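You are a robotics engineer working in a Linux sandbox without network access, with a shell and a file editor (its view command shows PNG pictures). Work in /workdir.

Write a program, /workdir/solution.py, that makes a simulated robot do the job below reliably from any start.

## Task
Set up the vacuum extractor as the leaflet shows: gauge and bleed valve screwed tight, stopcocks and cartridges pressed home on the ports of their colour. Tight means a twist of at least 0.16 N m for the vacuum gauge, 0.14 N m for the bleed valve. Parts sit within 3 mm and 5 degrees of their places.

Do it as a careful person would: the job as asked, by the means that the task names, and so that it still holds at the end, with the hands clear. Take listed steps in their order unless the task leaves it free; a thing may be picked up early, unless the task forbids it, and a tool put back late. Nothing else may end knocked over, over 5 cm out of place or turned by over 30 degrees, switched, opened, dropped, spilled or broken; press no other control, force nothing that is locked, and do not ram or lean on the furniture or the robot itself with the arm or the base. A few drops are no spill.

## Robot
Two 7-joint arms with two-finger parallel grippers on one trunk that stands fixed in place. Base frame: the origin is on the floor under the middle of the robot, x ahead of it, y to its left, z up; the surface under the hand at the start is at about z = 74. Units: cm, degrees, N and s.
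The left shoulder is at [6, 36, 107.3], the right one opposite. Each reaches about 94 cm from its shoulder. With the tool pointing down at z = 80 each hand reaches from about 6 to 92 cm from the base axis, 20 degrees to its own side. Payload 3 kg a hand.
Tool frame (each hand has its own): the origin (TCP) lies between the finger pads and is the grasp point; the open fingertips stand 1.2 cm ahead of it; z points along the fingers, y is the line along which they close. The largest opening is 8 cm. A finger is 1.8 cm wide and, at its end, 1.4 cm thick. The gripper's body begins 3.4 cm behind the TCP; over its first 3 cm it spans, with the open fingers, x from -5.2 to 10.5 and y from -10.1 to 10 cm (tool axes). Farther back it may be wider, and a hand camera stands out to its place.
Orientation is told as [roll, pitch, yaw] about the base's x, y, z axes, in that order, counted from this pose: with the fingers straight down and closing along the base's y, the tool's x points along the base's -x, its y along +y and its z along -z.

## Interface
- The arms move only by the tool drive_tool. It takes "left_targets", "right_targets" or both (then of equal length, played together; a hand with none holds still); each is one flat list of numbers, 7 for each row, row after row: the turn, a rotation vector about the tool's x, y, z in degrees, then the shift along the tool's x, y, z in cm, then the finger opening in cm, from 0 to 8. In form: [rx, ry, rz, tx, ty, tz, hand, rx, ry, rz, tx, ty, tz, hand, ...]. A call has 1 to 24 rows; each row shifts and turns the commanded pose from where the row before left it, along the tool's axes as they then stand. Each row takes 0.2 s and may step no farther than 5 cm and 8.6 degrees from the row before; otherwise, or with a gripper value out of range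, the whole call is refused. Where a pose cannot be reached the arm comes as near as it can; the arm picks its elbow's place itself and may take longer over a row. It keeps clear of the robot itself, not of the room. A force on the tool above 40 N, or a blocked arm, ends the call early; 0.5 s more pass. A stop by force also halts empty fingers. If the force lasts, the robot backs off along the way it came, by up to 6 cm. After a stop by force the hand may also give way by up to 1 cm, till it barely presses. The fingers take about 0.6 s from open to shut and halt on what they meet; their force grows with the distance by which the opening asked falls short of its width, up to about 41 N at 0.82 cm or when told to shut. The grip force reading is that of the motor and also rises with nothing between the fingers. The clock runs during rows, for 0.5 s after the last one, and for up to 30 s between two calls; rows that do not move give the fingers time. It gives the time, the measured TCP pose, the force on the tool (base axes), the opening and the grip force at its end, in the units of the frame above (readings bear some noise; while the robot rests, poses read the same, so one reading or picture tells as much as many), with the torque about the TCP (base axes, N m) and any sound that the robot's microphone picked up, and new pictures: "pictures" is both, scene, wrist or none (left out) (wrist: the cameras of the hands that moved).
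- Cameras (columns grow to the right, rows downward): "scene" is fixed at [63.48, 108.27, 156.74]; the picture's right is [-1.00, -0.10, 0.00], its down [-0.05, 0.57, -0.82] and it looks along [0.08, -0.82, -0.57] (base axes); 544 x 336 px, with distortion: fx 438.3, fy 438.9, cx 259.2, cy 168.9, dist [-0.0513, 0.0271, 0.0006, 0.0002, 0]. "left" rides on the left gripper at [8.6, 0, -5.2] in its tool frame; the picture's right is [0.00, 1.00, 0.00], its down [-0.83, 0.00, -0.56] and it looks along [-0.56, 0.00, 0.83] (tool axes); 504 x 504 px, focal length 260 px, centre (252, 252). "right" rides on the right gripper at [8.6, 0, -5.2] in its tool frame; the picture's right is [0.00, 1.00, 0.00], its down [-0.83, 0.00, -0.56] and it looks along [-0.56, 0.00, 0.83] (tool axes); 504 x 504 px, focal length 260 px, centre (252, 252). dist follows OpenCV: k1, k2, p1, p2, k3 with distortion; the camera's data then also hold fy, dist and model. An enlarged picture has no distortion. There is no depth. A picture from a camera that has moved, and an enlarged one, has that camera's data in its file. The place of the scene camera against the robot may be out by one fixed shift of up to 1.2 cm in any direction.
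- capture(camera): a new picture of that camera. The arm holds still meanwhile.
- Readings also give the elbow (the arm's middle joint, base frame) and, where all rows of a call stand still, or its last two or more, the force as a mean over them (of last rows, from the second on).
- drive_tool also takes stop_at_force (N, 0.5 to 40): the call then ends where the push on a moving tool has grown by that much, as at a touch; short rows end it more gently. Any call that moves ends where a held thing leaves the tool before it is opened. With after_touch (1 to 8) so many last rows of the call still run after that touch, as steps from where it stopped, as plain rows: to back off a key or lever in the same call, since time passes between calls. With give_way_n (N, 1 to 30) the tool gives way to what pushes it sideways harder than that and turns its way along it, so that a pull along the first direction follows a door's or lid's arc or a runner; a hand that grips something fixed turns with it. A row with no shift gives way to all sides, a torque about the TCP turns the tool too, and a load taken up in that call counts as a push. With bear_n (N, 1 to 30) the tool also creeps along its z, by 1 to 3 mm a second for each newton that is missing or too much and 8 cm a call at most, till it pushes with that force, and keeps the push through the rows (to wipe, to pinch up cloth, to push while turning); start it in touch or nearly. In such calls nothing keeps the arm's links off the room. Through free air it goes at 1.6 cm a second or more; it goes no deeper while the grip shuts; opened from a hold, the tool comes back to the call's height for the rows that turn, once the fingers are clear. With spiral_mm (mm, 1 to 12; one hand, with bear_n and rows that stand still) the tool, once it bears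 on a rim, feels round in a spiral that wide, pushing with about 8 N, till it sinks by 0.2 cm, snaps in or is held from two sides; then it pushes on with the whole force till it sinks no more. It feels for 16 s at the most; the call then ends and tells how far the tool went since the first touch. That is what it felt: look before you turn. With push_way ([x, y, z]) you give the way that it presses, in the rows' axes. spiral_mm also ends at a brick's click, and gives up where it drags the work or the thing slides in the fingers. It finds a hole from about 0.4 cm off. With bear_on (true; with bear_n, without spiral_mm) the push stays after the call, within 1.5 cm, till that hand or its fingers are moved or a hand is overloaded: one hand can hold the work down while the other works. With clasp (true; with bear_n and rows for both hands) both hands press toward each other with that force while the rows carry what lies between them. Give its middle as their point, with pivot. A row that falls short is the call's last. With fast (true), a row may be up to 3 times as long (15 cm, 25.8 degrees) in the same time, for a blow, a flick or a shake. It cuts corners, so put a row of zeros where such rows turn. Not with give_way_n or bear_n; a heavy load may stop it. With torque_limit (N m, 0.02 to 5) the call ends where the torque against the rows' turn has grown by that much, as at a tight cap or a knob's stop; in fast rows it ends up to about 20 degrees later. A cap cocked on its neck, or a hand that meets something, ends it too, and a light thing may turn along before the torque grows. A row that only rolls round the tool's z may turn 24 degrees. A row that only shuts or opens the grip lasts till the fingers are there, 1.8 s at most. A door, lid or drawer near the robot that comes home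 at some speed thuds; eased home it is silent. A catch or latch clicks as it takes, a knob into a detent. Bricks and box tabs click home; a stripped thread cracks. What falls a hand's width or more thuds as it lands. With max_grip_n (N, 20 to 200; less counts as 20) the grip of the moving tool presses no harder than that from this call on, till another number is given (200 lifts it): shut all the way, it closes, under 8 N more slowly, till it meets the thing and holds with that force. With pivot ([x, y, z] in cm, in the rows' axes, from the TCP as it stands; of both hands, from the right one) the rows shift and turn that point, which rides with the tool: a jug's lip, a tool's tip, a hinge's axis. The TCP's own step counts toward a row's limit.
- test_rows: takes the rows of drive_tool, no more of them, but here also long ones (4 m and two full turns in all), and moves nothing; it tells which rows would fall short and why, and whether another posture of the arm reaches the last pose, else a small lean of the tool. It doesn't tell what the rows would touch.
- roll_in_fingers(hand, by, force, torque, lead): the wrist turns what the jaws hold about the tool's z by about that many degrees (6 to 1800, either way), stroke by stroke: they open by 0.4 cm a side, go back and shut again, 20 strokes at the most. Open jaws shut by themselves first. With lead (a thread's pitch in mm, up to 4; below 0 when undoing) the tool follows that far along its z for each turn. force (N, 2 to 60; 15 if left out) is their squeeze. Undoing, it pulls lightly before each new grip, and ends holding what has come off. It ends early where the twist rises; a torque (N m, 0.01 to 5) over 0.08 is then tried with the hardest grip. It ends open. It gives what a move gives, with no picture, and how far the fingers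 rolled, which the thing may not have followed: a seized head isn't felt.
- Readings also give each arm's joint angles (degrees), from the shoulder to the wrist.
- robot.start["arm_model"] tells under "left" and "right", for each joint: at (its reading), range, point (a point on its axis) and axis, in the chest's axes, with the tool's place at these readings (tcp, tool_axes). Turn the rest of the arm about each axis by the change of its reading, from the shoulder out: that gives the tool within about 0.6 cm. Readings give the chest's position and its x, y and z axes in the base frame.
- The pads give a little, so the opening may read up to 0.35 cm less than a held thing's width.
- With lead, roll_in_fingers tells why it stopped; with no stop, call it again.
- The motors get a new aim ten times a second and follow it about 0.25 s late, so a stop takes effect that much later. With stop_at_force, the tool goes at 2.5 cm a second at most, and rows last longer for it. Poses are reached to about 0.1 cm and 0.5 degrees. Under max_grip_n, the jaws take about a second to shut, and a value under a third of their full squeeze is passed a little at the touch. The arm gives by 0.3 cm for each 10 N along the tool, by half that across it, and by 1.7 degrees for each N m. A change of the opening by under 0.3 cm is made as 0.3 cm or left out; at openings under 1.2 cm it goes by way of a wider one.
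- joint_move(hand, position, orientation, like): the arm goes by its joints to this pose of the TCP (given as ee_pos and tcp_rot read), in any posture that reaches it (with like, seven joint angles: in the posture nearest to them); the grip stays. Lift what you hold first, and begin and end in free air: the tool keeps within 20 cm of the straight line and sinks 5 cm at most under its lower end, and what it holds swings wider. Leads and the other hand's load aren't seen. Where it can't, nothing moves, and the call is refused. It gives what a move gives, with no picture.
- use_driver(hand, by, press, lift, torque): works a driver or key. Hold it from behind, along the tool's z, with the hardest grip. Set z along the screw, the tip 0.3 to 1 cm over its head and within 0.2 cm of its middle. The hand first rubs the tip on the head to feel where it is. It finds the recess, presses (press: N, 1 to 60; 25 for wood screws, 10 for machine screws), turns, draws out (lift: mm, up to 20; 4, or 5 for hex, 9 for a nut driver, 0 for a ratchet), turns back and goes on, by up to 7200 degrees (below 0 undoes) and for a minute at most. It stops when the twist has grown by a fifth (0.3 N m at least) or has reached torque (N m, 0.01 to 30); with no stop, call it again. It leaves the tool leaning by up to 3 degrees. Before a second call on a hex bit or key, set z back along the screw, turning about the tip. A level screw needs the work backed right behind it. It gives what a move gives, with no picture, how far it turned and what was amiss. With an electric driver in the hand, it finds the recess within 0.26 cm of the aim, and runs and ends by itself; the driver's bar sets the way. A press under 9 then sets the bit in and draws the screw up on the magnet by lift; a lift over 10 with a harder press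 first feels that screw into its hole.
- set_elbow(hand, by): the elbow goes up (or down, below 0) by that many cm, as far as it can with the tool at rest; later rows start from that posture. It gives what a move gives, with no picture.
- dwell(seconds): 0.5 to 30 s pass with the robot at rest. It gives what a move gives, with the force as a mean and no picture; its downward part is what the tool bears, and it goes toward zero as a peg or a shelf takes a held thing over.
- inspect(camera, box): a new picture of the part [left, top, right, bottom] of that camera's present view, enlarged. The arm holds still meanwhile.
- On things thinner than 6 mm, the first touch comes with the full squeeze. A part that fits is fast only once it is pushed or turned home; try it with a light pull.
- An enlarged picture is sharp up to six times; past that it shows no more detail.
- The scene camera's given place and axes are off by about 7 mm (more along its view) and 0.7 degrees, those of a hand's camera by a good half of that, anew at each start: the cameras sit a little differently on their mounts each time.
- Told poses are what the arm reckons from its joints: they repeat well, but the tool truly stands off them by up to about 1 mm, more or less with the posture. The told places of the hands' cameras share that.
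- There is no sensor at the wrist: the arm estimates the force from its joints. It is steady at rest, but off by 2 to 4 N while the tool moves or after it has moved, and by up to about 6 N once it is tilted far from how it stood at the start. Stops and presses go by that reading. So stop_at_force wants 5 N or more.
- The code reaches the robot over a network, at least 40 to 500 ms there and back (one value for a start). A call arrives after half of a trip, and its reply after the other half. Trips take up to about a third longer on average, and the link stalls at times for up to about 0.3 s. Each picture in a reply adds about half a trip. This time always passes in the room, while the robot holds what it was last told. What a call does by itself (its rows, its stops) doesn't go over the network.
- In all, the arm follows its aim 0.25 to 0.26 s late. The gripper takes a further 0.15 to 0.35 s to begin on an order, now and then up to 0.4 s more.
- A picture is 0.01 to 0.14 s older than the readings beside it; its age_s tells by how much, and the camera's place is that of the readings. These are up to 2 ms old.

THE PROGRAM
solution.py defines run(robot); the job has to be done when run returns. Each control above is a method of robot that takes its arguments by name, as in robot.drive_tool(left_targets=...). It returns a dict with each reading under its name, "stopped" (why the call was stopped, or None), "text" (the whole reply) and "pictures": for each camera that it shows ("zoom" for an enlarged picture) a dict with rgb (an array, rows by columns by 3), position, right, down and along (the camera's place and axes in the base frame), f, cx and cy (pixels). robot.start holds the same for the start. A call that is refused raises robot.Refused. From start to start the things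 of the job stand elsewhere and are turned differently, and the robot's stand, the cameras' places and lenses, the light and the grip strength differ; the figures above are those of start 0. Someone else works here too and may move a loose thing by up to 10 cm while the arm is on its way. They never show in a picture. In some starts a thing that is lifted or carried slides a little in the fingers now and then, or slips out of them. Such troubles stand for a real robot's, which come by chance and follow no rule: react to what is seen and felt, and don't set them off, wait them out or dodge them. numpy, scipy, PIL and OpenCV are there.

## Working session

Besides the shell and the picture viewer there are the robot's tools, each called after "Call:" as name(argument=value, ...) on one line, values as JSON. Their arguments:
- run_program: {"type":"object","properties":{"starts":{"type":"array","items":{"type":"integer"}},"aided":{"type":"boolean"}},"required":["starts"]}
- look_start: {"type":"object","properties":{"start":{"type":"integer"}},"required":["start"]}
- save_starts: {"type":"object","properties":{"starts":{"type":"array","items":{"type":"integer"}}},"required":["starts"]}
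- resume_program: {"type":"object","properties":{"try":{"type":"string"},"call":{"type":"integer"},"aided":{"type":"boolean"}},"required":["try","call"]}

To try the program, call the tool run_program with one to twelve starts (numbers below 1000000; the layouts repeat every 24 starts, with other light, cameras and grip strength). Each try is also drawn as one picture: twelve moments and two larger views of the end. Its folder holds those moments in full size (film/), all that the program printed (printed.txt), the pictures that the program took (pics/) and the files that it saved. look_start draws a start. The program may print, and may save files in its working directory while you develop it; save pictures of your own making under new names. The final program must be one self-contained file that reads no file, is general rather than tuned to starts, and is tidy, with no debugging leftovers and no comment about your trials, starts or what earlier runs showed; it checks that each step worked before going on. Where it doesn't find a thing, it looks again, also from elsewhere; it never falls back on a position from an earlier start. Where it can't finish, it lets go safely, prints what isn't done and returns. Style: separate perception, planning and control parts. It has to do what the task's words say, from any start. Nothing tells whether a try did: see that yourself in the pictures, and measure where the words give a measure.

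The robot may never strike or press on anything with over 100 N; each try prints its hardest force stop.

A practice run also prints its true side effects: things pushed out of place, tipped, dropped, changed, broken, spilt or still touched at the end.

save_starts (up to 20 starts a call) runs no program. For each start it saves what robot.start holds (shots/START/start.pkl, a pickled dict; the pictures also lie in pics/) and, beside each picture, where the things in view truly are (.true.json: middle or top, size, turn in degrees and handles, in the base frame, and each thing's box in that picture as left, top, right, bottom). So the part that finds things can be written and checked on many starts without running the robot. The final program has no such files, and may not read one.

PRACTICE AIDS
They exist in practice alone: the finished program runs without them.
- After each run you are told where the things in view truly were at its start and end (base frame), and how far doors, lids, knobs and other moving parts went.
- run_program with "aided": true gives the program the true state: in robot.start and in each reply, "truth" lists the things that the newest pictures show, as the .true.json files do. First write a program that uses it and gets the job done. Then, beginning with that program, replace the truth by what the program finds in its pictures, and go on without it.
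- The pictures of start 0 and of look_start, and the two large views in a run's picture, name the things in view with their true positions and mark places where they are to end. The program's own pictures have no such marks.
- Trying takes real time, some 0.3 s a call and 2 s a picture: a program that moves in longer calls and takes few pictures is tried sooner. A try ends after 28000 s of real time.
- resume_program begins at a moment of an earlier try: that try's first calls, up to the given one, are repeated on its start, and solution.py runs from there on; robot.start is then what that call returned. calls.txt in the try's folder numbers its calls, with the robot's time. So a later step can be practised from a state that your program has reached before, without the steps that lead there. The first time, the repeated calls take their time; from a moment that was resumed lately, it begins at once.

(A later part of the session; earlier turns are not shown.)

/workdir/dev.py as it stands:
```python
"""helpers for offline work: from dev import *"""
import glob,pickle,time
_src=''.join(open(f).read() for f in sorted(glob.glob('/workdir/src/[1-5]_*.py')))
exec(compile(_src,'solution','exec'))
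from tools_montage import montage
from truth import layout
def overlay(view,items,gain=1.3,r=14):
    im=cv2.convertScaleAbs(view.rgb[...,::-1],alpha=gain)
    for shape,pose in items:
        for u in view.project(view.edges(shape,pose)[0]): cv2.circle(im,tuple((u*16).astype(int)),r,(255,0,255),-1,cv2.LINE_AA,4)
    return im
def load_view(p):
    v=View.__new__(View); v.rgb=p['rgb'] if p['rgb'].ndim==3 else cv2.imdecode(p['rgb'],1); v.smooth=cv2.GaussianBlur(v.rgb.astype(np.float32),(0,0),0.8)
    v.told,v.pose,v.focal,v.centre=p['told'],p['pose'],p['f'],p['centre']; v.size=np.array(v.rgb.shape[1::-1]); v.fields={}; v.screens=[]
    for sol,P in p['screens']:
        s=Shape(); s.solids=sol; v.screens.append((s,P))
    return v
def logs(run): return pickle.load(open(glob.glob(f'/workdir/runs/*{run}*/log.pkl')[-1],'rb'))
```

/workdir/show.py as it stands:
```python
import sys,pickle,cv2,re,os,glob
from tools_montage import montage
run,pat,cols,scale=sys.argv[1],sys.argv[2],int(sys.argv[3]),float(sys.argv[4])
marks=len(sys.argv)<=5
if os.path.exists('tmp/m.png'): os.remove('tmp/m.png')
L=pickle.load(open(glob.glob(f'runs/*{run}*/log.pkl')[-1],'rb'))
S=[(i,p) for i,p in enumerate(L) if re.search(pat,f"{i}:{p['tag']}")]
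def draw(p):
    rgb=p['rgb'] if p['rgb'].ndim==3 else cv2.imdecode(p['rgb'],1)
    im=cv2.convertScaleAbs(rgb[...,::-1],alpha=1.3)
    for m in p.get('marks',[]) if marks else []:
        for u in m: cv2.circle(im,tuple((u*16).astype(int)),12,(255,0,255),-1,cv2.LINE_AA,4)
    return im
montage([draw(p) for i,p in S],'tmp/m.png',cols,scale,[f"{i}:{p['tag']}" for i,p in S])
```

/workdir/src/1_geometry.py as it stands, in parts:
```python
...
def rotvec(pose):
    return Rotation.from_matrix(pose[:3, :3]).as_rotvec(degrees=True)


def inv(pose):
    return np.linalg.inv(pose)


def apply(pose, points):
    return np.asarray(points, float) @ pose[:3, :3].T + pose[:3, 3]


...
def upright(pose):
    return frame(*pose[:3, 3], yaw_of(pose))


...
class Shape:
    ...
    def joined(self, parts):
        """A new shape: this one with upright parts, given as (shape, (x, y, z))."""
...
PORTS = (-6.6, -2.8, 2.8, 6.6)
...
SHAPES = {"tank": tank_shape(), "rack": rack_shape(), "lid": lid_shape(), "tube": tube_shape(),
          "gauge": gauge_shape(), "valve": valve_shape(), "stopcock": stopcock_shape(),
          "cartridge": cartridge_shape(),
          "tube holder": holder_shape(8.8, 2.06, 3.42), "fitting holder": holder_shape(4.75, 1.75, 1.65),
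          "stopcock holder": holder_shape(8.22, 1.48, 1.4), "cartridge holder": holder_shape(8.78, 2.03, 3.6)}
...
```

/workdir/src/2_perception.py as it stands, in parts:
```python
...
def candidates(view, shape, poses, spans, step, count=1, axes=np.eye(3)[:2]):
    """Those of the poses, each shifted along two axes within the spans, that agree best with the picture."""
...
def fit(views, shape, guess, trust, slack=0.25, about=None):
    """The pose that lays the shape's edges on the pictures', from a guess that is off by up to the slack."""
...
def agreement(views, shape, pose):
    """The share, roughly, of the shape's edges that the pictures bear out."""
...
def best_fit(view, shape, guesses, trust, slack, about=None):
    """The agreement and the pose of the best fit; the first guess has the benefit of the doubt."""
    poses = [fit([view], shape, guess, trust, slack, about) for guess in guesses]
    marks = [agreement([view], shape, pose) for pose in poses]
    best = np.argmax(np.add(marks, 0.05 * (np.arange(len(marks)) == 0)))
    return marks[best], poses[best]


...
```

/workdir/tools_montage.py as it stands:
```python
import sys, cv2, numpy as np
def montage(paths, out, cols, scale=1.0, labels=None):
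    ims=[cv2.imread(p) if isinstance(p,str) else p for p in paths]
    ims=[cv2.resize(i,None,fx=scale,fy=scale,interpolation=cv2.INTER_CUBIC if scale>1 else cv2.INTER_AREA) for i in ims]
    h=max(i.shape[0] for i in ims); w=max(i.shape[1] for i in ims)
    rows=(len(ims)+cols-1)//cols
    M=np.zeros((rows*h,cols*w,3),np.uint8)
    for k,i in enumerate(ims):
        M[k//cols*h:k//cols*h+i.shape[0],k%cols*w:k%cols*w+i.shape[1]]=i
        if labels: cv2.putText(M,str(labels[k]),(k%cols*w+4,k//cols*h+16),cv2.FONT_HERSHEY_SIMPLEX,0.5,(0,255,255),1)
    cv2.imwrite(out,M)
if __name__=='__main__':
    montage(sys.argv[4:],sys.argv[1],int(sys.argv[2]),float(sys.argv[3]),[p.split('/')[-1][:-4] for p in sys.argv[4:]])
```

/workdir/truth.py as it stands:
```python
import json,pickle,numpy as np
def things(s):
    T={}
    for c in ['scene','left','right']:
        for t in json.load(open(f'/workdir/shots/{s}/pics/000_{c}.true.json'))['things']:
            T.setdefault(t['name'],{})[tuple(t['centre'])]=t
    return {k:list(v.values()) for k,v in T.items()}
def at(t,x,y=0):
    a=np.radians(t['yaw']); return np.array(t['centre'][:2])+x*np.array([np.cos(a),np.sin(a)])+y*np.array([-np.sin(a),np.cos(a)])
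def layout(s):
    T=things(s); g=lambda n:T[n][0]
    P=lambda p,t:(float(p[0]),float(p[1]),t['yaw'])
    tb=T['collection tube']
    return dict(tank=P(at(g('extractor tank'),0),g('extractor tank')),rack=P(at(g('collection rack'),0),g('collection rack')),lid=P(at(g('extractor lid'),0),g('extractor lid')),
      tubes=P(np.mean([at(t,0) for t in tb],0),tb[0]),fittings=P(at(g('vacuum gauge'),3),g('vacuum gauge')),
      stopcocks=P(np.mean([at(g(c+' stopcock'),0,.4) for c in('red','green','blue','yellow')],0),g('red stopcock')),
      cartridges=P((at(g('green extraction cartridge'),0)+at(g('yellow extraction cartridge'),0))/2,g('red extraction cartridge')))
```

```bash
cd /workdir && for s in 2 3; do echo "#### $s"; sed -n '/== 11/,$p' runs/017_start$s/printed.txt | grep -v "locate" | cut -c1-200; done
```

```text
#### 2
== 11 valve call 160 t 460 real 678 cpu 45
  [50] measure valve 0.50 (70.61 22.19 74.60 | yaw -85.69 tilt 0.04) change [ 0.02 -0.04 -0.  ] rot [0.02 0.03 0.  ]
  [52] measure_held valve 0.45 (62.56 -6.56 90.53 | yaw -109.99 tilt 1.37) change [ 0.1   0.08 -0.03] rot [-0.16  1.54 -0.  ]
  [53] measure_seat lid 0.87 (65.87 3.00 83.27 | yaw -109.84 tilt 0.02) change [ 0.01 -0.01  0.  ] rot [-0.    0.   -0.02]
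    drive {'stop_at_force': 6}  call 174 t 484.2 [62.41, -6.75, 91.51] [-0.3, -1.2, -89.8] F [0.7, 0.0, 0.4] Tz 0.13 o 2.48 44.5 stopped in row 4 (left hand): the force on the tool changed by as much 
    inserted (-0.04 0.06 0.84 | yaw -0.16 tilt 0.26) lean 1 yaw -90 o 2.48
    roll_ {'by': 1080, 'force': 15, 'torque': 0.27, 'lead': 2.0} 1060.0 call 175 t 549.1 [62.24, -6.6, 91.27] [1.4, 1.3, 109.6] F [0.5, 0.2, 1.5] Tz 0.05 o 3.91 0.2  
    roll_ {'by': 1080, 'force': 15, 'torque': 0.27, 'lead': 2.0} 150.0 call 176 t 576.3 [62.19, -6.63, 91.2] [1.6, 0.3, 147.5] F [0.2, 0.0, 1.3] Tz 0.13 o 3.98 0.0 the twist at the wrist rose to the t
  [54] measure_seated valve 0.38 (62.31 -6.66 87.48 | yaw -109.84 tilt 0.14) change [-0.1  -0.06  0.07] rot [ 0.07 -0.13  0.  ]
== 12 colours call 178 t 578 real 879 cpu 47
== 13 red stopcock call 182 t 590 real 895 cpu 48
  [57] measure red stopcock 0.63 (74.96 -20.02 74.66 | yaw -94.32 tilt 0.07) change [ 0.03 -0.02  0.01] rot [ 0.07  0.   -0.88]
  [59] measure_held red stopcock 0.65 (68.13 9.30 89.59 | yaw -109.89 tilt 1.26) change [ 0.02  0.07 -0.04] rot [-0.22 -1.31 -0.04]
  [60] measure_seat lid 0.69 (65.69 3.13 83.31 | yaw -110.51 tilt 0.02) change [ 0. -0. -0.] rot [-0.  0.  0.]
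    drive {'stop_at_force': 6}  call 196 t 616.2 [68.12, 9.41, 91.18] [0.0, 1.5, 49.7] F [1.2, -0.2, 0.5] Tz 0.1 o 1.09 43.6 stopped in row 4 (right hand): the force on the tool changed by as much as 
    inserted (-0.02 0.02 0.16 | yaw 0.02 tilt 0.18) lean 2 yaw 50 o 1.09
    drive {'stop_at_force': 20}  call 197 t 619.4 [68.14, 9.46, 91.05] [-0.1, 1.1, 49.8] F [0.6, -1.0, 0.1] Tz 0.17 o 1.09 44.1 stopped in row 12 (right hand): the force on the tool changed by as much
  [61] measure_seated red stopcock 0.69 (67.98 9.29 87.12 | yaw -111.06 tilt 1.26) change [ 0.02 -0.01  0.12] rot [ 0.73  1.03 -0.56]
== 14 yellow stopcock call 200 t 624 real 957 cpu 50
  [63] measure yellow stopcock 0.54 (75.54 -11.02 74.62 | yaw -94.37 tilt 0.04) change [ 0.02  0.02 -0.  ] rot [ 0.02  0.03 -0.87]
  [65] measure_held yellow stopcock 0.69 (66.71 5.77 89.79 | yaw -110.83 tilt 1.01) change [ 0.   -0.01 -0.08] rot [ 0.11 -1.09  0.36]
  [66] measure_seat lid 0.71 (65.77 3.15 83.32 | yaw -110.48 tilt 0.01) change [ 0.01 -0.01  0.  ] rot [ 0.    0.   -0.03]
    drive {'stop_at_force': 6}  call 214 t 648.1 [66.75, 5.89, 91.11] [0.0, 1.0, 100.2] F [0.0, -1.0, 2.5] Tz 0.28 o 1.12 44.0 stopped in row 4 (right hand): the force on the tool changed by as much a
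    inserted (-0.00 0.01 0.09 | yaw 0.15 tilt 0.04) lean 1 yaw 100 o 1.12
    drive {'stop_at_force': 20}  call 215 t 650.7 [66.77, 5.89, 90.99] [0.0, 1.0, 100.2] F [0.2, -0.9, 2.1] Tz 0.31 o 1.12 43.7 stopped in row 9 (right hand): the force on the tool changed by as much 
  [67] measure_seated yellow stopcock 0.69 (66.74 5.71 87.15 | yaw -108.82 tilt 1.38) change [0.06 0.01 0.13] rot [-0.87  1.06  1.67]
== 15 green stopcock call 218 t 655 real 1014 cpu 53
  [69] measure green stopcock 0.57 (74.67 -24.53 74.66 | yaw -94.35 tilt 0.08) change [ 0.04 -0.06  0.01] rot [ 0.06  0.03 -0.95]
  [71] measure_held green stopcock 0.68 (64.75 0.58 89.78 | yaw -110.30 tilt 1.63) change [-0.05  0.   -0.05] rot [ 0.04 -1.46  0.16]
  [72] measure_seat lid 0.79 (65.78 3.18 83.32 | yaw -110.58 tilt 0.01) change [-0.02 -0.    0.  ] rot [-0.  0.  0.]
    drive {'stop_at_force': 6}  call 232 t 679.6 [64.92, 0.59, 91.18] [0.1, 1.6, 49.1] F [-1.8, -1.1, 1.2] Tz 0.24 o 1.09 44.1 stopped in row 3 (right hand): the force on the tool changed by as much a
    inserted (0.02 0.04 0.13 | yaw -0.23 tilt 0.13) lean 2 yaw 49 o 1.09
    drive {'stop_at_force': 20}  call 233 t 682.7 [64.9, 0.62, 91.03] [0.0, 1.5, 49.2] F [-1.4, -1.2, 0.2] Tz 0.25 o 1.09 44.3 stopped in row 10 (right hand): the force on the tool changed by as much 
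  [73] measure_seated green stopcock 0.73 (64.75 0.50 87.13 | yaw -111.50 tilt 1.28) change [ 0.07 -0.03  0.11] rot [ 0.66  1.08 -0.93]
== 16 blue stopcock call 236 t 687 real 1071 cpu 55
  [75] measure blue stopcock 0.58 (75.21 -15.53 74.64 | yaw -94.16 tilt 0.05) change [ 0.04 -0.01  0.01] rot [ 0.01  0.05 -0.66]
  [77] measure_held blue stopcock 0.68 (63.51 -3.02 89.75 | yaw -110.07 tilt 1.35) change [-0.04  0.02 -0.05] rot [ 0.13 -1.3  -0.08]
  [78] measure_seat lid 0.64 (65.78 3.18 83.32 | yaw -110.44 tilt 0.04) change [-0.02  0.01  0.  ] rot [-0.01  0.01  0.04]
    drive {'stop_at_force': 6}  call 250 t 710.4 [63.54, -2.95, 91.15] [-0.1, 1.5, 39.1] F [-0.3, -0.8, 1.0] Tz 0.18 o 1.12 43.8 stopped in row 4 (right hand): the force on the tool changed by as much
    inserted (-0.02 -0.01 0.09 | yaw -0.13 tilt 0.10) lean 2 yaw 39 o 1.12
    drive {'stop_at_force': 20}  call 251 t 713.1 [63.55, -2.97, 91.04] [-0.1, 1.4, 39.1] F [-1.4, -1.2, 1.5] Tz 0.19 o 1.12 44.2 stopped in row 9 (right hand): the force on the tool changed by as muc
  [79] measure_seated blue stopcock 0.72 (63.40 -3.05 87.14 | yaw -110.64 tilt 1.20) change [ 0.06 -0.05  0.13] rot [ 0.87  0.81 -0.2 ]
== 17 colours call 254 t 717 real 1125 cpu 58
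== 18 red cartridge call 256 t 721 real 1131 cpu 58
  [82] measure red cartridge 0.62 (84.09 -16.75 74.55 | yaw -67.82 tilt 0.09) change [0.02 0.01 0.01] rot [-0.01  0.08 -0.  ]
  [84] measure_held red cartridge 0.58 (68.08 9.49 92.55 | yaw -61.04 tilt 0.66) change [-0.04 -0.06 -0.09] rot [ 0.24 -0.4   0.81]
  [85] measure_seat lid 0.59 (65.78 3.22 83.29 | yaw -110.49 tilt 0.02) change [-0.01 -0.02 -0.  ] rot [-0.    0.   -0.03]
    drive {'stop_at_force': 6}  call 270 t 748.0 [68.15, 9.35, 96.34] [0.4, 20.2, 150.5] F [0.3, 0.1, 0.2] Tz 0.08 o 1.46 43.9 stopped in row 4 (right hand): the force on the tool changed by as much a
    inserted (-0.00 0.03 1.75 | yaw -0.08 tilt 0.19) lean 20 yaw 150 o 1.46
the red cartridge stopped 0.5 cm short of its seat
  [87] measure_held red cartridge 0.63 (68.10 9.37 92.50 | yaw -60.60 tilt 0.17) change [ 0.04  0.01 -0.  ] rot [0.05 0.   0.15]
  [88] measure_seat lid 0.60 (65.77 3.20 83.31 | yaw -110.49 tilt 0.02) change [-0.01 -0.02 -0.  ] rot [-0.    0.   -0.02]
    drive {'stop_at_force': 6}  call 277 t 757.0 [68.14, 9.35, 96.45] [0.3, 20.2, 150.5] F [0.2, 0.6, 2.2] Tz 0.1 o 1.46 44.5 stopped in row 4 (right hand): the force on the tool changed by as much as
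    drive {'bear_n': 8, 'spiral_mm': 3, 'push_way': [-0.34529819899853464, -0.004913915523208703, 0.9384801581294083]}  call 278 t 765.6 [68.02, 9.57, 95.82] [1.0, 21.0, 151.0] F [0.3, 0.7, 1.7] Tz 0.
    inserted (-0.13 0.06 -0.05 | yaw -0.02 tilt 0.75) lean 21 yaw 151 o 1.46
  [89] measure_seated red cartridge 0.56 (68.05 9.39 89.76 | yaw -60.49 tilt 1.36) change [-0.03 -0.02 -0.06] rot [-0.29 -1.35 -0.  ]
== 19 yellow cartridge call 282 t 771 real 1239 cpu 63
  [91] measure yellow cartridge 0.67 (87.51 -25.07 74.55 | yaw -67.82 tilt 0.06) change [0.   0.01 0.01] rot [-0.03  0.05 -0.  ]
  [93] measure_held yellow cartridge 0.68 (66.70 5.70 92.71 | yaw -10.75 tilt 0.77) change [ 0.01 -0.01 -0.07] rot [ 0.17 -0.77  0.6 ]
  [94] measure_seat lid 0.51 (65.76 3.22 83.32 | yaw -110.63 tilt 0.04) change [ 0.    0.01 -0.  ] rot [-0.   -0.01  0.02]
    drive {'stop_at_force': 6}  call 296 t 797.4 [66.69, 5.8, 96.43] [0.4, 20.6, -150.4] F [0.0, 0.6, 4.2] Tz 0.18 o 1.43 44.2 stopped in row 4 (right hand): the force on the tool changed by as much a
    inserted (0.01 -0.03 1.63 | yaw -0.14 tilt 0.20) lean 21 yaw 209 o 1.43
the yellow cartridge stopped 0.6 cm short of its seat
  [96] measure_held yellow cartridge 0.68 (66.70 5.78 92.57 | yaw -10.39 tilt 0.22) change [0.04 0.   0.01] rot [-0.09  0.03 -0.32]
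  [97] measure_seat lid 0.50 (65.77 3.19 83.33 | yaw -110.58 tilt 0.04) change [ 0.02 -0.    0.  ] rot [ 0.   -0.01  0.07]
    drive {'stop_at_force': 6}  call 303 t 807.2 [66.64, 5.77, 96.42] [0.3, 20.9, -150.4] F [-1.1, 0.2, 3.8] Tz 0.25 o 1.43 44.1 stopped in row 4 (right hand): the force on the tool changed by as much
    drive {'bear_n': 8, 'spiral_mm': 3, 'push_way': [-0.35673799931962513, -0.00489146083869528, 0.9341916684772427]}  call 304 t 813.6 [66.61, 5.97, 95.71] [1.8, 20.4, -150.3] F [0.0, -0.4, 3.3] Tz 0
    inserted (0.01 0.08 -0.16 | yaw -0.20 tilt 1.55) lean 20 yaw 209 o 1.46
  [98] measure_seated yellow cartridge 0.76 (66.81 5.85 89.74 | yaw -10.57 tilt 0.91) change [ 0.05  0.05 -0.09] rot [-0.87 -0.21  0.  ]
== 20 green cartridge call 308 t 818 real 1345 cpu 68
  [100] measure green cartridge 0.59 (82.39 -12.57 74.52 | yaw -67.83 tilt 0.14) change [0.03 0.03 0.01] rot [-0.02  0.12 -0.  ]
  [102] measure_held green cartridge 0.67 (64.70 0.54 92.57 | yaw 179.84 tilt 0.26) change [-0.01  0.09 -0.07] rot [-0.05 -0.56 -0.09]
  [103] measure_seat lid 0.70 (65.75 3.19 83.32 | yaw -110.50 tilt 0.03) change [-0.01 -0.01 -0.  ] rot [ 0.    0.01 -0.05]
    drive {'stop_at_force': 6}  call 322 t 845.2 [64.79, 0.56, 96.35] [0.0, 10.4, 59.2] F [-0.2, -1.4, -2.0] Tz 0.11 o 1.46 43.9 stopped in row 4 (right hand): the force on the tool changed by as much
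    inserted (-0.02 -0.04 1.77 | yaw -0.16 tilt 0.23) lean 10 yaw 59 o 1.46
the green cartridge stopped 0.4 cm short of its seat
  [105] measure_held green cartridge 0.65 (64.76 0.58 92.49 | yaw 179.36 tilt 0.29) change [ 0.   -0.02  0.02] rot [-0.01 -0.02 -0.02]
  [106] measure_seat lid 0.69 (65.77 3.17 83.32 | yaw -110.45 tilt 0.04) change [ 0.   -0.01 -0.01] rot [-0.    0.    0.01]
    drive {'stop_at_force': 6}  call 329 t 854.8 [64.83, 0.6, 96.46] [-0.2, 10.8, 59.3] F [1.2, -1.9, 0.4] Tz 0.02 o 1.46 44.5 stopped in row 4 (right hand): the force on the tool changed by as much a
    drive {'bear_n': 8, 'spiral_mm': 3, 'push_way': [-0.18738131458572463, 0.0034288223819123193, 0.9822812662986091]}  call 330 t 868.1 [64.71, 0.75, 95.66] [-0.9, 10.6, 59.2] F [-0.8, -2.0, 1.7] Tz 
    inserted (0.04 -0.14 -0.28 | yaw -0.12 tilt 0.82) lean 11 yaw 59 o 1.46
  [107] measure_seated green cartridge 0.78 (64.72 0.53 89.71 | yaw 179.55 tilt 0.64) change [ 0.07  0.01 -0.1 ] rot [ 0.22  0.61 -0.  ]
== 21 blue cartridge call 334 t 873 real 1486 cpu 74
  [109] measure blue cartridge 0.57 (85.79 -20.90 74.55 | yaw -67.83 tilt 0.08) change [0.01 0.02 0.01] rot [-0.04  0.05 -0.  ]
  [111] measure_held blue cartridge 0.66 (63.35 -3.07 92.45 | yaw -160.20 tilt 0.62) change [-0.    0.05 -0.08] rot [-0.01 -0.68 -0.04]
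  [112] measure_seat lid 0.67 (65.75 3.19 83.31 | yaw -110.51 tilt 0.04) change [-0.02 -0.01  0.  ] rot [ 0.    0.   -0.02]
    drive {'stop_at_force': 6}  call 348 t 900.1 [63.48, -2.99, 96.29] [-0.1, 20.2, 59.2] F [1.0, 0.3, -0.7] Tz 0.06 o 1.43 43.7 stopped in row 4 (right hand): the force on the tool changed by as much
    inserted (-0.02 -0.03 1.79 | yaw 0.28 tilt 0.25) lean 20 yaw 59 o 1.43
the blue cartridge stopped 0.5 cm short of its seat
  [114] measure_held blue cartridge 0.65 (63.41 -2.99 92.46 | yaw -160.77 tilt 0.31) change [0.02 0.   0.03] rot [0.03 0.03 0.09]
  [115] measure_seat lid 0.67 (65.78 3.21 83.30 | yaw -110.50 tilt 0.06) change [-0.01 -0.01  0.  ] rot [0.   0.   0.01]
    drive {'stop_at_force': 6}  call 355 t 910.4 [63.53, -2.98, 96.42] [0.2, 20.4, 58.8] F [0.3, -1.8, 0.7] Tz 0.1 o 1.43 43.9 stopped in row 3 (right hand): the force on the tool changed by as much a
    drive {'bear_n': 8, 'spiral_mm': 3, 'push_way': [-0.3485720473218152, -0.0032717247030835672, 0.9372762792492645]}  call 356 t 920.2 [63.31, -3.21, 95.77] [-0.5, 20.4, 58.7] F [1.7, -2.8, 1.3] Tz 
    inserted (0.26 0.21 -0.06 | yaw -0.16 tilt 0.33) lean 20 yaw 59 o 1.46
  [116] measure_seated blue cartridge 0.25 (63.30 -3.22 89.92 | yaw -160.52 tilt 1.99) change [0.24 0.17 0.13] rot [ 1.17 -1.69 -0.  ]
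the blue cartridge does not sit as it should
Traceback (most recent call last):
  File "solution.py", line 1205, in install
    raise Trouble(f"the {part} does not sit as it should")
<run_path>.Trouble: the blue cartridge does not sit as it should

During handling of the above exception, another exception occurred:

Traceback (most recent call last):
  File "solution.py", line 1310, in run
    save_state(J,'state%d.pkl'%i); step()
                                   ~~~~^^
  File "solution.py", line 1240, in <lambda>
    yield f"{colour} {kind}", lambda: self.install(right, part, lid, frame(x, 0, z))
                                      ~~~~~~~~~~~~^^^^^^^^^^^^^^^^^^^^^^^^^^^^^^^^^^
  File "solution.py", line 1212, in install
    self.recover(arm, part)
    ~~~~~~~~~~~~^^^^^^^^^^^
  File "solution.py", line 1217, in recover
    raise Trouble("lost")
<run_path>.Trouble: lost

end call 360 t 925.4 [52.18, 41.97, 110.16] [0.0, 0.2, -30.5] F [1.7, -0.8, -0.4] Tz -0.1 o 3.98 0.0  
end call 361 t 925.4 [63.31, -3.18, 99.65] [-0.5, 20.4, 58.7] F [-0.2, -1.9, -1.1] Tz -0.01 o 2.24 0.0  snap
#### 3
== 11 valve call 160 t 447 real 642 cpu 44
  [50] measure valve 0.48 (72.86 25.90 74.59 | yaw -68.03 tilt 0.02) change [ 0.02  0.02 -0.  ] rot [0.01 0.02 0.  ]
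  [52] measure_held valve 0.44 (70.18 -1.83 90.58 | yaw -70.41 tilt 1.19) change [ 0.06 -0.09 -0.04] rot [ 0.25  1.38 -0.01]
  [53] measure_seat lid 0.85 (67.05 7.84 83.30 | yaw -70.40 tilt 0.00) change [0.01 0.02 0.  ] rot [-0.    0.    0.01]
    drive {'stop_at_force': 6}  call 174 t 472.3 [70.58, -1.89, 90.85] [0.4, -1.1, -80.4] F [-0.3, 1.2, 0.5] Tz 0.06 o 2.48 27.9 stopped in row 4 (left hand): the force on the tool changed by as much 
    inserted (-0.03 -0.03 0.31 | yaw -0.02 tilt 0.20) lean 1 yaw -80 o 2.48
    roll_ {'by': 1080, 'force': 15, 'torque': 0.27, 'lead': 2.0} 1060.0 call 175 t 536.8 [70.43, -1.9, 90.8] [0.2, 1.0, 119.2] F [-0.4, 0.9, -0.7] Tz 0.12 o 3.92 0.1  
    roll_ {'by': 1080, 'force': 15, 'torque': 0.27, 'lead': 2.0} 12.0 call 176 t 557.8 [70.5, -1.84, 90.8] [-0.1, -1.5, -85.8] F [0.0, 0.6, 0.2] Tz 0.04 o 3.92 0.1 the twist at the wrist rose to the t
  [54] measure_seated valve 0.46 (70.42 -1.86 87.40 | yaw -70.39 tilt 1.04) change [-0.13 -0.08 -0.05] rot [0.37 0.97 0.  ]
== 12 colours call 178 t 559 real 832 cpu 46
== 13 red stopcock call 181 t 570 real 845 cpu 47
  [57] measure red stopcock 0.52 (73.09 -17.73 74.67 | yaw -102.66 tilt 0.05) change [ 0.04 -0.01  0.01] rot [ 0.    0.04 -0.84]
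  [59] measure_held red stopcock 0.45 (64.81 14.07 89.88 | yaw -70.91 tilt 1.30) change [-0.06  0.06 -0.04] rot [-0.44 -0.84  0.24]
  [60] measure_seat lid 0.76 (66.92 7.91 83.31 | yaw -69.73 tilt 0.01) change [-0.01 -0.02  0.  ] rot [-0.    0.    0.07]
    drive {'stop_at_force': 6}  call 195 t 596.2 [64.75, 14.15, 91.24] [-0.3, 1.1, 110.4] F [0.2, 1.0, 0.7] Tz -0.09 o 1.01 27.5 stopped in row 4 (right hand): the force on the tool changed by as much
    inserted (0.01 0.05 0.14 | yaw -0.27 tilt 0.36) lean 1 yaw 110 o 1.01
    drive {'stop_at_force': 20}  call 196 t 599.2 [64.76, 14.12, 91.11] [-0.3, 1.0, 110.4] F [0.3, 0.9, 0.5] Tz -0.07 o 1.01 27.9 stopped in row 11 (right hand): the force on the tool changed by as mu
  [61] measure_seated red stopcock 0.65 (64.71 14.05 87.14 | yaw -69.42 tilt 1.07) change [0.08 0.06 0.13] rot [-0.11  1.06  0.31]
== 14 yellow stopcock call 199 t 603 real 912 cpu 49
  [63] measure yellow stopcock 0.59 (74.97 -8.91 74.67 | yaw -102.99 tilt 0.07) change [ 0.02 -0.    0.01] rot [ 0.01  0.06 -0.69]
  [65] measure_held yellow stopcock 0.52 (65.86 10.64 89.66 | yaw -69.89 tilt 0.84) change [-0.08  0.02 -0.03] rot [-0.34 -1.   -0.  ]
  [66] measure_seat lid 0.75 (66.97 7.90 83.31 | yaw -69.65 tilt 0.01) change [ 0.   -0.01  0.  ] rot [ 0.    0.   -0.03]
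    drive {'stop_at_force': 6}  call 213 t 627.9 [65.99, 10.55, 91.22] [-0.2, 0.6, 120.6] F [0.4, 1.5, 0.6] Tz 0.05 o 1.01 28.2 stopped in row 4 (right hand): the force on the tool changed by as much 
    inserted (0.01 -0.03 0.11 | yaw 0.26 tilt 0.16) lean 1 yaw 121 o 1.01
    drive {'stop_at_force': 20}  call 214 t 631.0 [66.02, 10.54, 91.1] [-0.7, 0.5, 120.7] F [-0.2, 0.7, 0.4] Tz 0.12 o 1.01 28.0 stopped in row 11 (right hand): the force on the tool changed by as muc
  [67] measure_seated yellow stopcock 0.68 (65.98 10.45 87.17 | yaw -68.80 tilt 1.37) change [ 0.06 -0.04  0.16] rot [-0.43  1.29  0.85]
== 15 green stopcock call 217 t 635 real 974 cpu 51
  [69] measure green stopcock 0.44 (72.04 -22.06 74.65 | yaw -102.55 tilt 0.06) change [-0.01  0.01  0.01] rot [ 0.04 -0.02 -0.56]
  [71] measure_held green stopcock 0.60 (67.99 5.21 89.85 | yaw -69.79 tilt 1.46) change [-0.05 -0.05 -0.02] rot [-0.08 -1.44 -0.14]
  [72] measure_seat lid 0.71 (66.88 7.93 83.30 | yaw -69.75 tilt 0.03) change [-0.02  0.01  0.  ] rot [-0.    0.    0.06]
    drive {'stop_at_force': 6}  call 231 t 660.6 [67.85, 5.37, 91.18] [-0.4, 1.4, 70.0] F [1.8, 1.7, 0.0] Tz 0.2 o 1.12 28.0 stopped in row 4 (right hand): the force on the tool changed by as much as 
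    inserted (0.02 -0.04 0.10 | yaw -0.05 tilt 0.16) lean 1 yaw 70 o 1.12
    drive {'stop_at_force': 20}  call 232 t 663.7 [67.92, 5.36, 91.05] [-0.4, 1.4, 69.9] F [1.7, 1.2, 0.0] Tz 0.13 o 1.12 28.3 stopped in row 12 (right hand): the force on the tool changed by as much 
  [73] measure_seated green stopcock 0.61 (67.81 5.18 87.16 | yaw -66.82 tilt 1.31) change [ 0.09 -0.08  0.16] rot [1.04 0.82 2.92]
== 16 blue stopcock call 235 t 668 real 1032 cpu 54
  [75] measure blue stopcock 0.51 (73.96 -13.26 74.64 | yaw -103.45 tilt 0.09) change [-0.02  0.    0.01] rot [ 0.04  0.08 -1.29]
  [77] measure_held blue stopcock 0.51 (69.22 1.77 89.77 | yaw -69.86 tilt 0.34) change [-0.01 -0.04 -0.  ] rot [ 0.3  -0.39  0.31]
  [78] measure_seat lid 0.68 (66.86 7.90 83.29 | yaw -69.80 tilt 0.03) change [-0.01 -0.01  0.01] rot [0.   0.01 0.02]
    drive {'stop_at_force': 6}  call 249 t 691.8 [69.12, 1.71, 91.2] [0.4, 0.5, 150.4] F [-0.2, 0.4, 0.5] Tz 0.01 o 1.12 28.0 stopped in row 4 (right hand): the force on the tool changed by as much as
    inserted (-0.03 -0.03 0.08 | yaw 0.03 tilt 0.25) lean 1 yaw 150 o 1.12
    drive {'stop_at_force': 20}  call 250 t 694.7 [69.17, 1.72, 91.09] [0.5, 0.5, 150.4] F [0.2, 1.4, 0.4] Tz 0.06 o 1.12 28.3 stopped in row 10 (right hand): the force on the tool changed by as much 
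  [79] measure_seated blue stopcock 0.77 (69.28 1.68 87.15 | yaw -68.26 tilt 1.39) change [0.07 0.12 0.16] rot [-0.94  0.98  1.54]
== 17 colours call 253 t 699 real 1084 cpu 57
== 18 red cartridge call 255 t 704 real 1092 cpu 57
  [82] measure red cartridge 0.59 (81.36 -18.34 74.57 | yaw -81.86 tilt 0.05) change [0.   0.02 0.01] rot [ 0.01  0.04 -0.  ]
  [84] measure_held red cartridge 0.67 (64.66 14.13 92.51 | yaw -30.26 tilt 1.01) change [-0.01  0.01 -0.06] rot [ 0.12 -0.86  0.22]
  [85] measure_seat lid 0.61 (66.96 7.92 83.31 | yaw -69.66 tilt 0.05) change [-0.01  0.02 -0.  ] rot [-0.   -0.    0.13]
    drive {'stop_at_force': 6}  call 269 t 733.0 [64.55, 14.17, 96.31] [0.5, 10.8, 170.4] F [-0.9, 2.3, -1.3] Tz 0.21 o 1.47 27.9 stopped in row 4 (right hand): the force on the tool changed by as muc
    inserted (-0.01 0.01 1.81 | yaw -0.25 tilt 0.14) lean 11 yaw 170 o 1.47
the red cartridge stopped 0.4 cm short of its seat
  [87] measure_held red cartridge 0.69 (64.73 14.00 92.49 | yaw -29.33 tilt 0.22) change [ 0.01  0.01 -0.  ] rot [-0.05  0.14 -0.09]
  [88] measure_seat lid 0.61 (66.97 7.91 83.32 | yaw -69.60 tilt 0.04) change [-0.01  0.02 -0.  ] rot [-0.   -0.    0.07]
    drive {'stop_at_force': 6}  call 276 t 742.4 [64.54, 14.09, 96.34] [0.0, 10.8, 170.4] F [0.7, 2.3, -0.6] Tz 0.22 o 1.47 27.4 stopped in row 4 (right hand): the force on the tool changed by as much
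    drive {'bear_n': 8, 'spiral_mm': 3, 'push_way': [-0.18738131458572466, -0.0, 0.9822872507286887]}  call 277 t 751.0 [64.8, 14.25, 95.74] [0.3, 10.6, 170.5] F [-0.7, 1.1, -1.7] Tz 0.1 o 1.47 28.1 s
    inserted (0.15 0.23 -0.16 | yaw -0.11 tilt 0.17) lean 11 yaw 170 o 1.47
  [89] measure_seated red cartridge 0.22 (64.90 14.19 89.77 | yaw -29.61 tilt 1.31) change [ 0.15  0.18 -0.05] rot [ 0.79 -1.09  0.  ]
the red cartridge does not sit as it should
Traceback (most recent call last):
  File "solution.py", line 1205, in install
    raise Trouble(f"the {part} does not sit as it should")
<run_path>.Trouble: the red cartridge does not sit as it should

During handling of the above exception, another exception occurred:

Traceback (most recent call last):
  File "solution.py", line 1310, in run
    save_state(J,'state%d.pkl'%i); step()
                                   ~~~~^^
  File "solution.py", line 1240, in <lambda>
    yield f"{colour} {kind}", lambda: self.install(right, part, lid, frame(x, 0, z))
                                      ~~~~~~~~~~~~^^^^^^^^^^^^^^^^^^^^^^^^^^^^^^^^^^
  File "solution.py", line 1212, in install
    self.recover(arm, part)
    ~~~~~~~~~~~~^^^^^^^^^^^
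  File "solution.py", line 1217, in recover
    raise Trouble("lost")
<run_path>.Trouble: lost

end call 281 t 756.0 [51.85, 41.91, 110.02] [0.0, -0.1, -29.8] F [-0.5, 0.2, 0.3] Tz -0.09 o 3.92 0.2  
end call 282 t 756.0 [64.82, 14.23, 99.76] [0.3, 10.6, 170.4] F [-0.2, 2.1, 0.0] Tz 0.0 o 2.27 0.0  snap
```

```bash
cd /workdir && python show.py 017_start2 '^(11[1-7]|10[7]):' 4 0.9 && python -c "
import cv2; print(cv2.imread('tmp/m.png').shape)"
```

```text
(908, 1816, 3)
```

View /workdir/tmp/m.png

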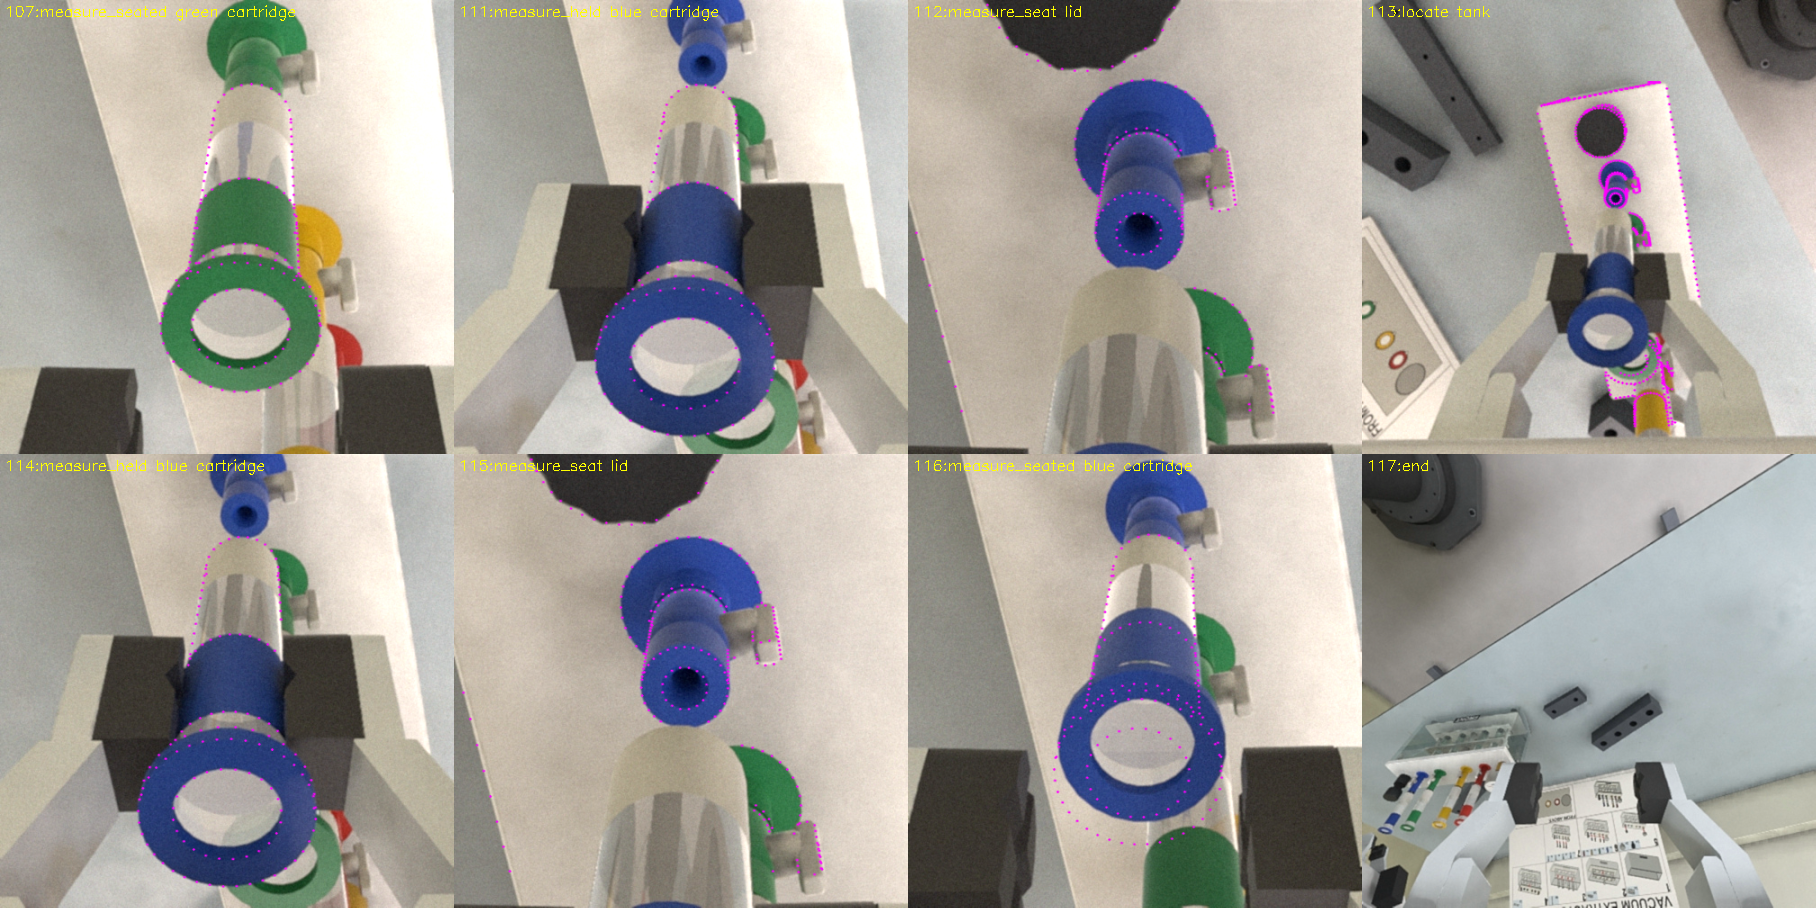

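```bash
cd /workdir && grep -n "spiral" runs/017_start2/calls.txt | cut -c1-600 | head; grep -n "spiral" runs/017_start2/printed.txt | cut -c150-600; grep -n "spiral" runs/017_start3/printed.txt | cut -c150-600; ls runs; tail -5 runs/017_start2/calls.txt | cut -c1-400
```

```text
9.57, 95.82] [1.0, 21.0, 151.0] F [0.3, 0.7, 1.7] Tz 0.09 o 1.46 44.2 stopped in row 2 (right hand): it sank and bears again, or is held from two sides; the commanded pose is now t snap
.97, 95.71] [1.8, 20.4, -150.3] F [0.0, -0.4, 3.3] Tz 0.28 o 1.46 43.7 stopped in row 2 (right hand): it sank and bears again, or is held from two sides; the commanded pose is now t snap
0.75, 95.66] [-0.9, 10.6, 59.2] F [-0.8, -2.0, 1.7] Tz 0.21 o 1.46 44.4 stopped in row 2 (right hand): it sank and bears again, or is held from two sides; the commanded pose is now t snap
-3.21, 95.77] [-0.5, 20.4, 58.7] F [1.7, -2.8, 1.3] Tz 0.1 o 1.46 43.9 stopped in row 2 (right hand): it sank and bears again, or is held from two sides; the commanded pose is now t snap
, 10.6, 170.5] F [-0.7, 1.1, -1.7] Tz 0.1 o 1.47 28.1 stopped in row 2 (right hand): it sank and bears again, or is held from two sides; the commanded pose is now t snap
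003_start0
004_start0
005_start0
006_start0
007_start0
008_start0
009_start1
009_start10
009_start13
009_start15
009_start21
009_start3
009_start6
009_start9
010_start4
011_start4
012_start4
013_start4
014_start4
015_start4
016_start4
017_start0
017_start1
017_start2
017_start3
358 923.7 s drive_tool
359 925.4 s drive_tool
360 925.6 s inspect
361 926.2 s inspect
362 926.7 s inspect
```

```bash
cd /workdir && grep -n "cartridge\|inserted\|drive" runs/016*/printed.txt | tail -40 | cut -c1-260
```

```text
(no output)
```

```bash
cd /workdir && grep -l "cartridge" runs/*/printed.txt; grep -n "cartridge\|inserted\|drive" runs/015*/printed.txt runs/016*/printed.txt | tail -30 | cut -c1-260; cat runs/016*/printed.txt | tail -20 | cut -c1-250
```

```text
runs/003_start0/printed.txt
runs/010_start4/printed.txt
runs/011_start4/printed.txt
runs/012_start4/printed.txt
runs/017_start2/printed.txt
runs/017_start3/printed.txt
  measure red stopcock 0.70 (71.03 -27.77 74.63 | yaw -90.27 tilt 0.04) change [ 0.04 -0.01  0.01] rot [-0.    0.03  0.  ]
  measure_held red stopcock 0.67 (71.06 -27.73 79.65 | yaw -90.28 tilt 0.81) change [-0.05  0.04 -0.04] rot [-0.06 -0.76  0.  ]
held t 674.9 [71.05, -27.76, 83.74] [0.1, 0.1, 89.7] F [2.0, -0.6, -1.3] T [0.11, 0.28, -0.08] o 0.99 41.9 None
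  locate tank 0.87 (67.98 5.13 74.03 | yaw -69.96 tilt 0.04) change [-0.07  0.02 -0.01] rot [ 0.    0.   -0.25]
  measure_held red stopcock 0.81 (65.74 11.38 89.68 | yaw -70.17 tilt 0.68) change [-0.    0.04 -0.03] rot [-0.15 -0.36 -0.02]
  measure_seat lid 0.84 (67.92 5.20 83.31 | yaw -70.01 tilt 0.38) change [-0.02 -0.06  0.  ] rot [ 0.   -0.    0.03]
in t 688.5 [65.72, 11.46, 91.21] [0.3, 1.2, 110.3] F [0.9, 0.3, 1.1] T [0.09, 0.08, -0.04] o 0.99 42.0 stopped in row 3 (right hand): the force on the tool changed by as much as was asked; the commanded pose now lies on the row's line, as far along a
   rel (-6.60 0.00 3.83 | yaw 0.34 tilt 0.14)
0 [65.72, 11.47, 91.2] [1.1, 0.3, 2.7] None [([65.4, 11.2, 88.8], -70.0, 1)] []
1 [65.72, 11.47, 91.19] [0.5, -0.3, 4.2] None [([65.4, 11.2, 88.8], -70.0, 1)] []
2 [65.72, 11.47, 91.19] [0.1, -0.7, 5.7] None [([65.4, 11.2, 88.8], -70.0, 1)] []
3 [65.72, 11.48, 91.19] [-0.4, -1.2, 7.3] None [([65.4, 11.2, 88.8], -70.0, 1)] []
4 [65.72, 11.48, 91.19] [-1.0, -1.5, 8.9] None [([65.4, 11.2, 88.8], -70.0, 1)] []
5 [65.72, 11.49, 91.18] [-2.0, -2.4, 11.8] None [([65.4, 11.2, 88.8], -70.0, 1)] []
6 [65.72, 11.49, 91.18] [-2.5, -2.9, 13.6] None [([65.4, 11.2, 88.8], -70.0, 1)] []
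7 [65.72, 11.49, 91.17] [-3.0, -3.2, 15.1] None [([65.4, 11.2, 88.7], -70.0, 1)] []
8 [65.71, 11.45, 91.08] [-3.9, -2.9, 16.8] None [([65.4, 11.2, 88.7], -70.0, 1)] [('heard', 'snap')]
9 [65.71, 11.45, 91.08] [-4.3, -3.2, 18.4] None [([65.4, 11.2, 88.7], -70.0, 1)] []
10 [65.71, 11.46, 91.08] [-4.8, -3.8, 20.0] None [([65.4, 11.2, 88.7], -70.0, 1)] []
11 [65.71, 11.46, 91.08] [-5.4, -4.2, 21.6] None [([65.4, 11.2, 88.7], -70.0, 1)] []
```

```bash
cd /workdir && cat > tmp/a1.py <<'EOF'
from dev import *
ims=[]
for run,pairs in (('017_start2',[(88,89),(97,98),(106,107),(115,116)]),('017_start3',[(88,89)])):
    L=logs(run)
    for a,b in pairs:
        lid=L[a]['poses'][0]; v=load_view(L[b]); v.screens=v.screens[:1]
        whole=SHAPES['lid'].joined([(SHAPES['stopcock'],(x,0,3.7)) for x in PORTS])
        c=L[b]['before']
        v.screens.append((SHAPES['cartridge'],c))
        spot=upright(c)
        P=fit([v],whole,lid,(0.3,0.3,0.02,0.05,0.05,0.2),0.3,spot)
        print(run,b,'lid shift',(P-lid)[:3,3].round(2),round(agreement([v],whole,P),2))
        v.screens=v.screens[:1]
        rough=candidates(v,SHAPES['cartridge'],[c],(0.8,0.8),0.05,1)[0]
        m,Q=best_fit(v,SHAPES['cartridge'],[rough],(0.3,0.3,0.15,2,2,5),0.15)
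        print('    cart',round(m,2),(Q-c)[:3,3].round(2),rotvec(Q@inv(c)).round(2), 'top',(apply(Q,(0,0,7.4))-apply(c,(0,0,7.4))).round(2))
        ims.append(overlay(v,[(whole,lid),(SHAPES['cartridge'],Q)]))
montage(ims,'tmp/m.png',3,1.2)
EOF
python tmp/a1.py 2>&1 || PYTHONPATH=. python tmp/a1.py
```

```text
017_start2 89 lid shift [-0.03  0.01  0.  ] 0.41
    cart 0.75 [ 0.01 -0.01  0.02] [-1.7  -0.99 -0.  ] top [-0.12  0.21  0.02]
017_start2 98 lid shift [ 0.02  0.02 -0.  ] 0.58
    cart 0.76 [ 0.06  0.04 -0.08] [-0.89 -0.06  0.  ] top [ 0.05  0.16 -0.09]
017_start2 107 lid shift [-0.03  0.   -0.  ] 0.54
    cart 0.78 [-0.07 -0.01 -0.1 ] [-0.23 -0.59 -0.  ] top [-0.15  0.02 -0.1 ]
017_start2 116 lid shift [-0.06 -0.15  0.  ] 0.52
    cart 0.74 [-0.11 -0.17  0.05] [ 0.75 -0.83 -0.  ] top [-0.22 -0.27  0.05]
017_start3 89 lid shift [0.16 0.04 0.  ] 0.33
    cart 0.74 [ 0.2   0.04 -0.04] [-0.68  0.45  0.  ] top [ 0.26  0.13 -0.04]
```

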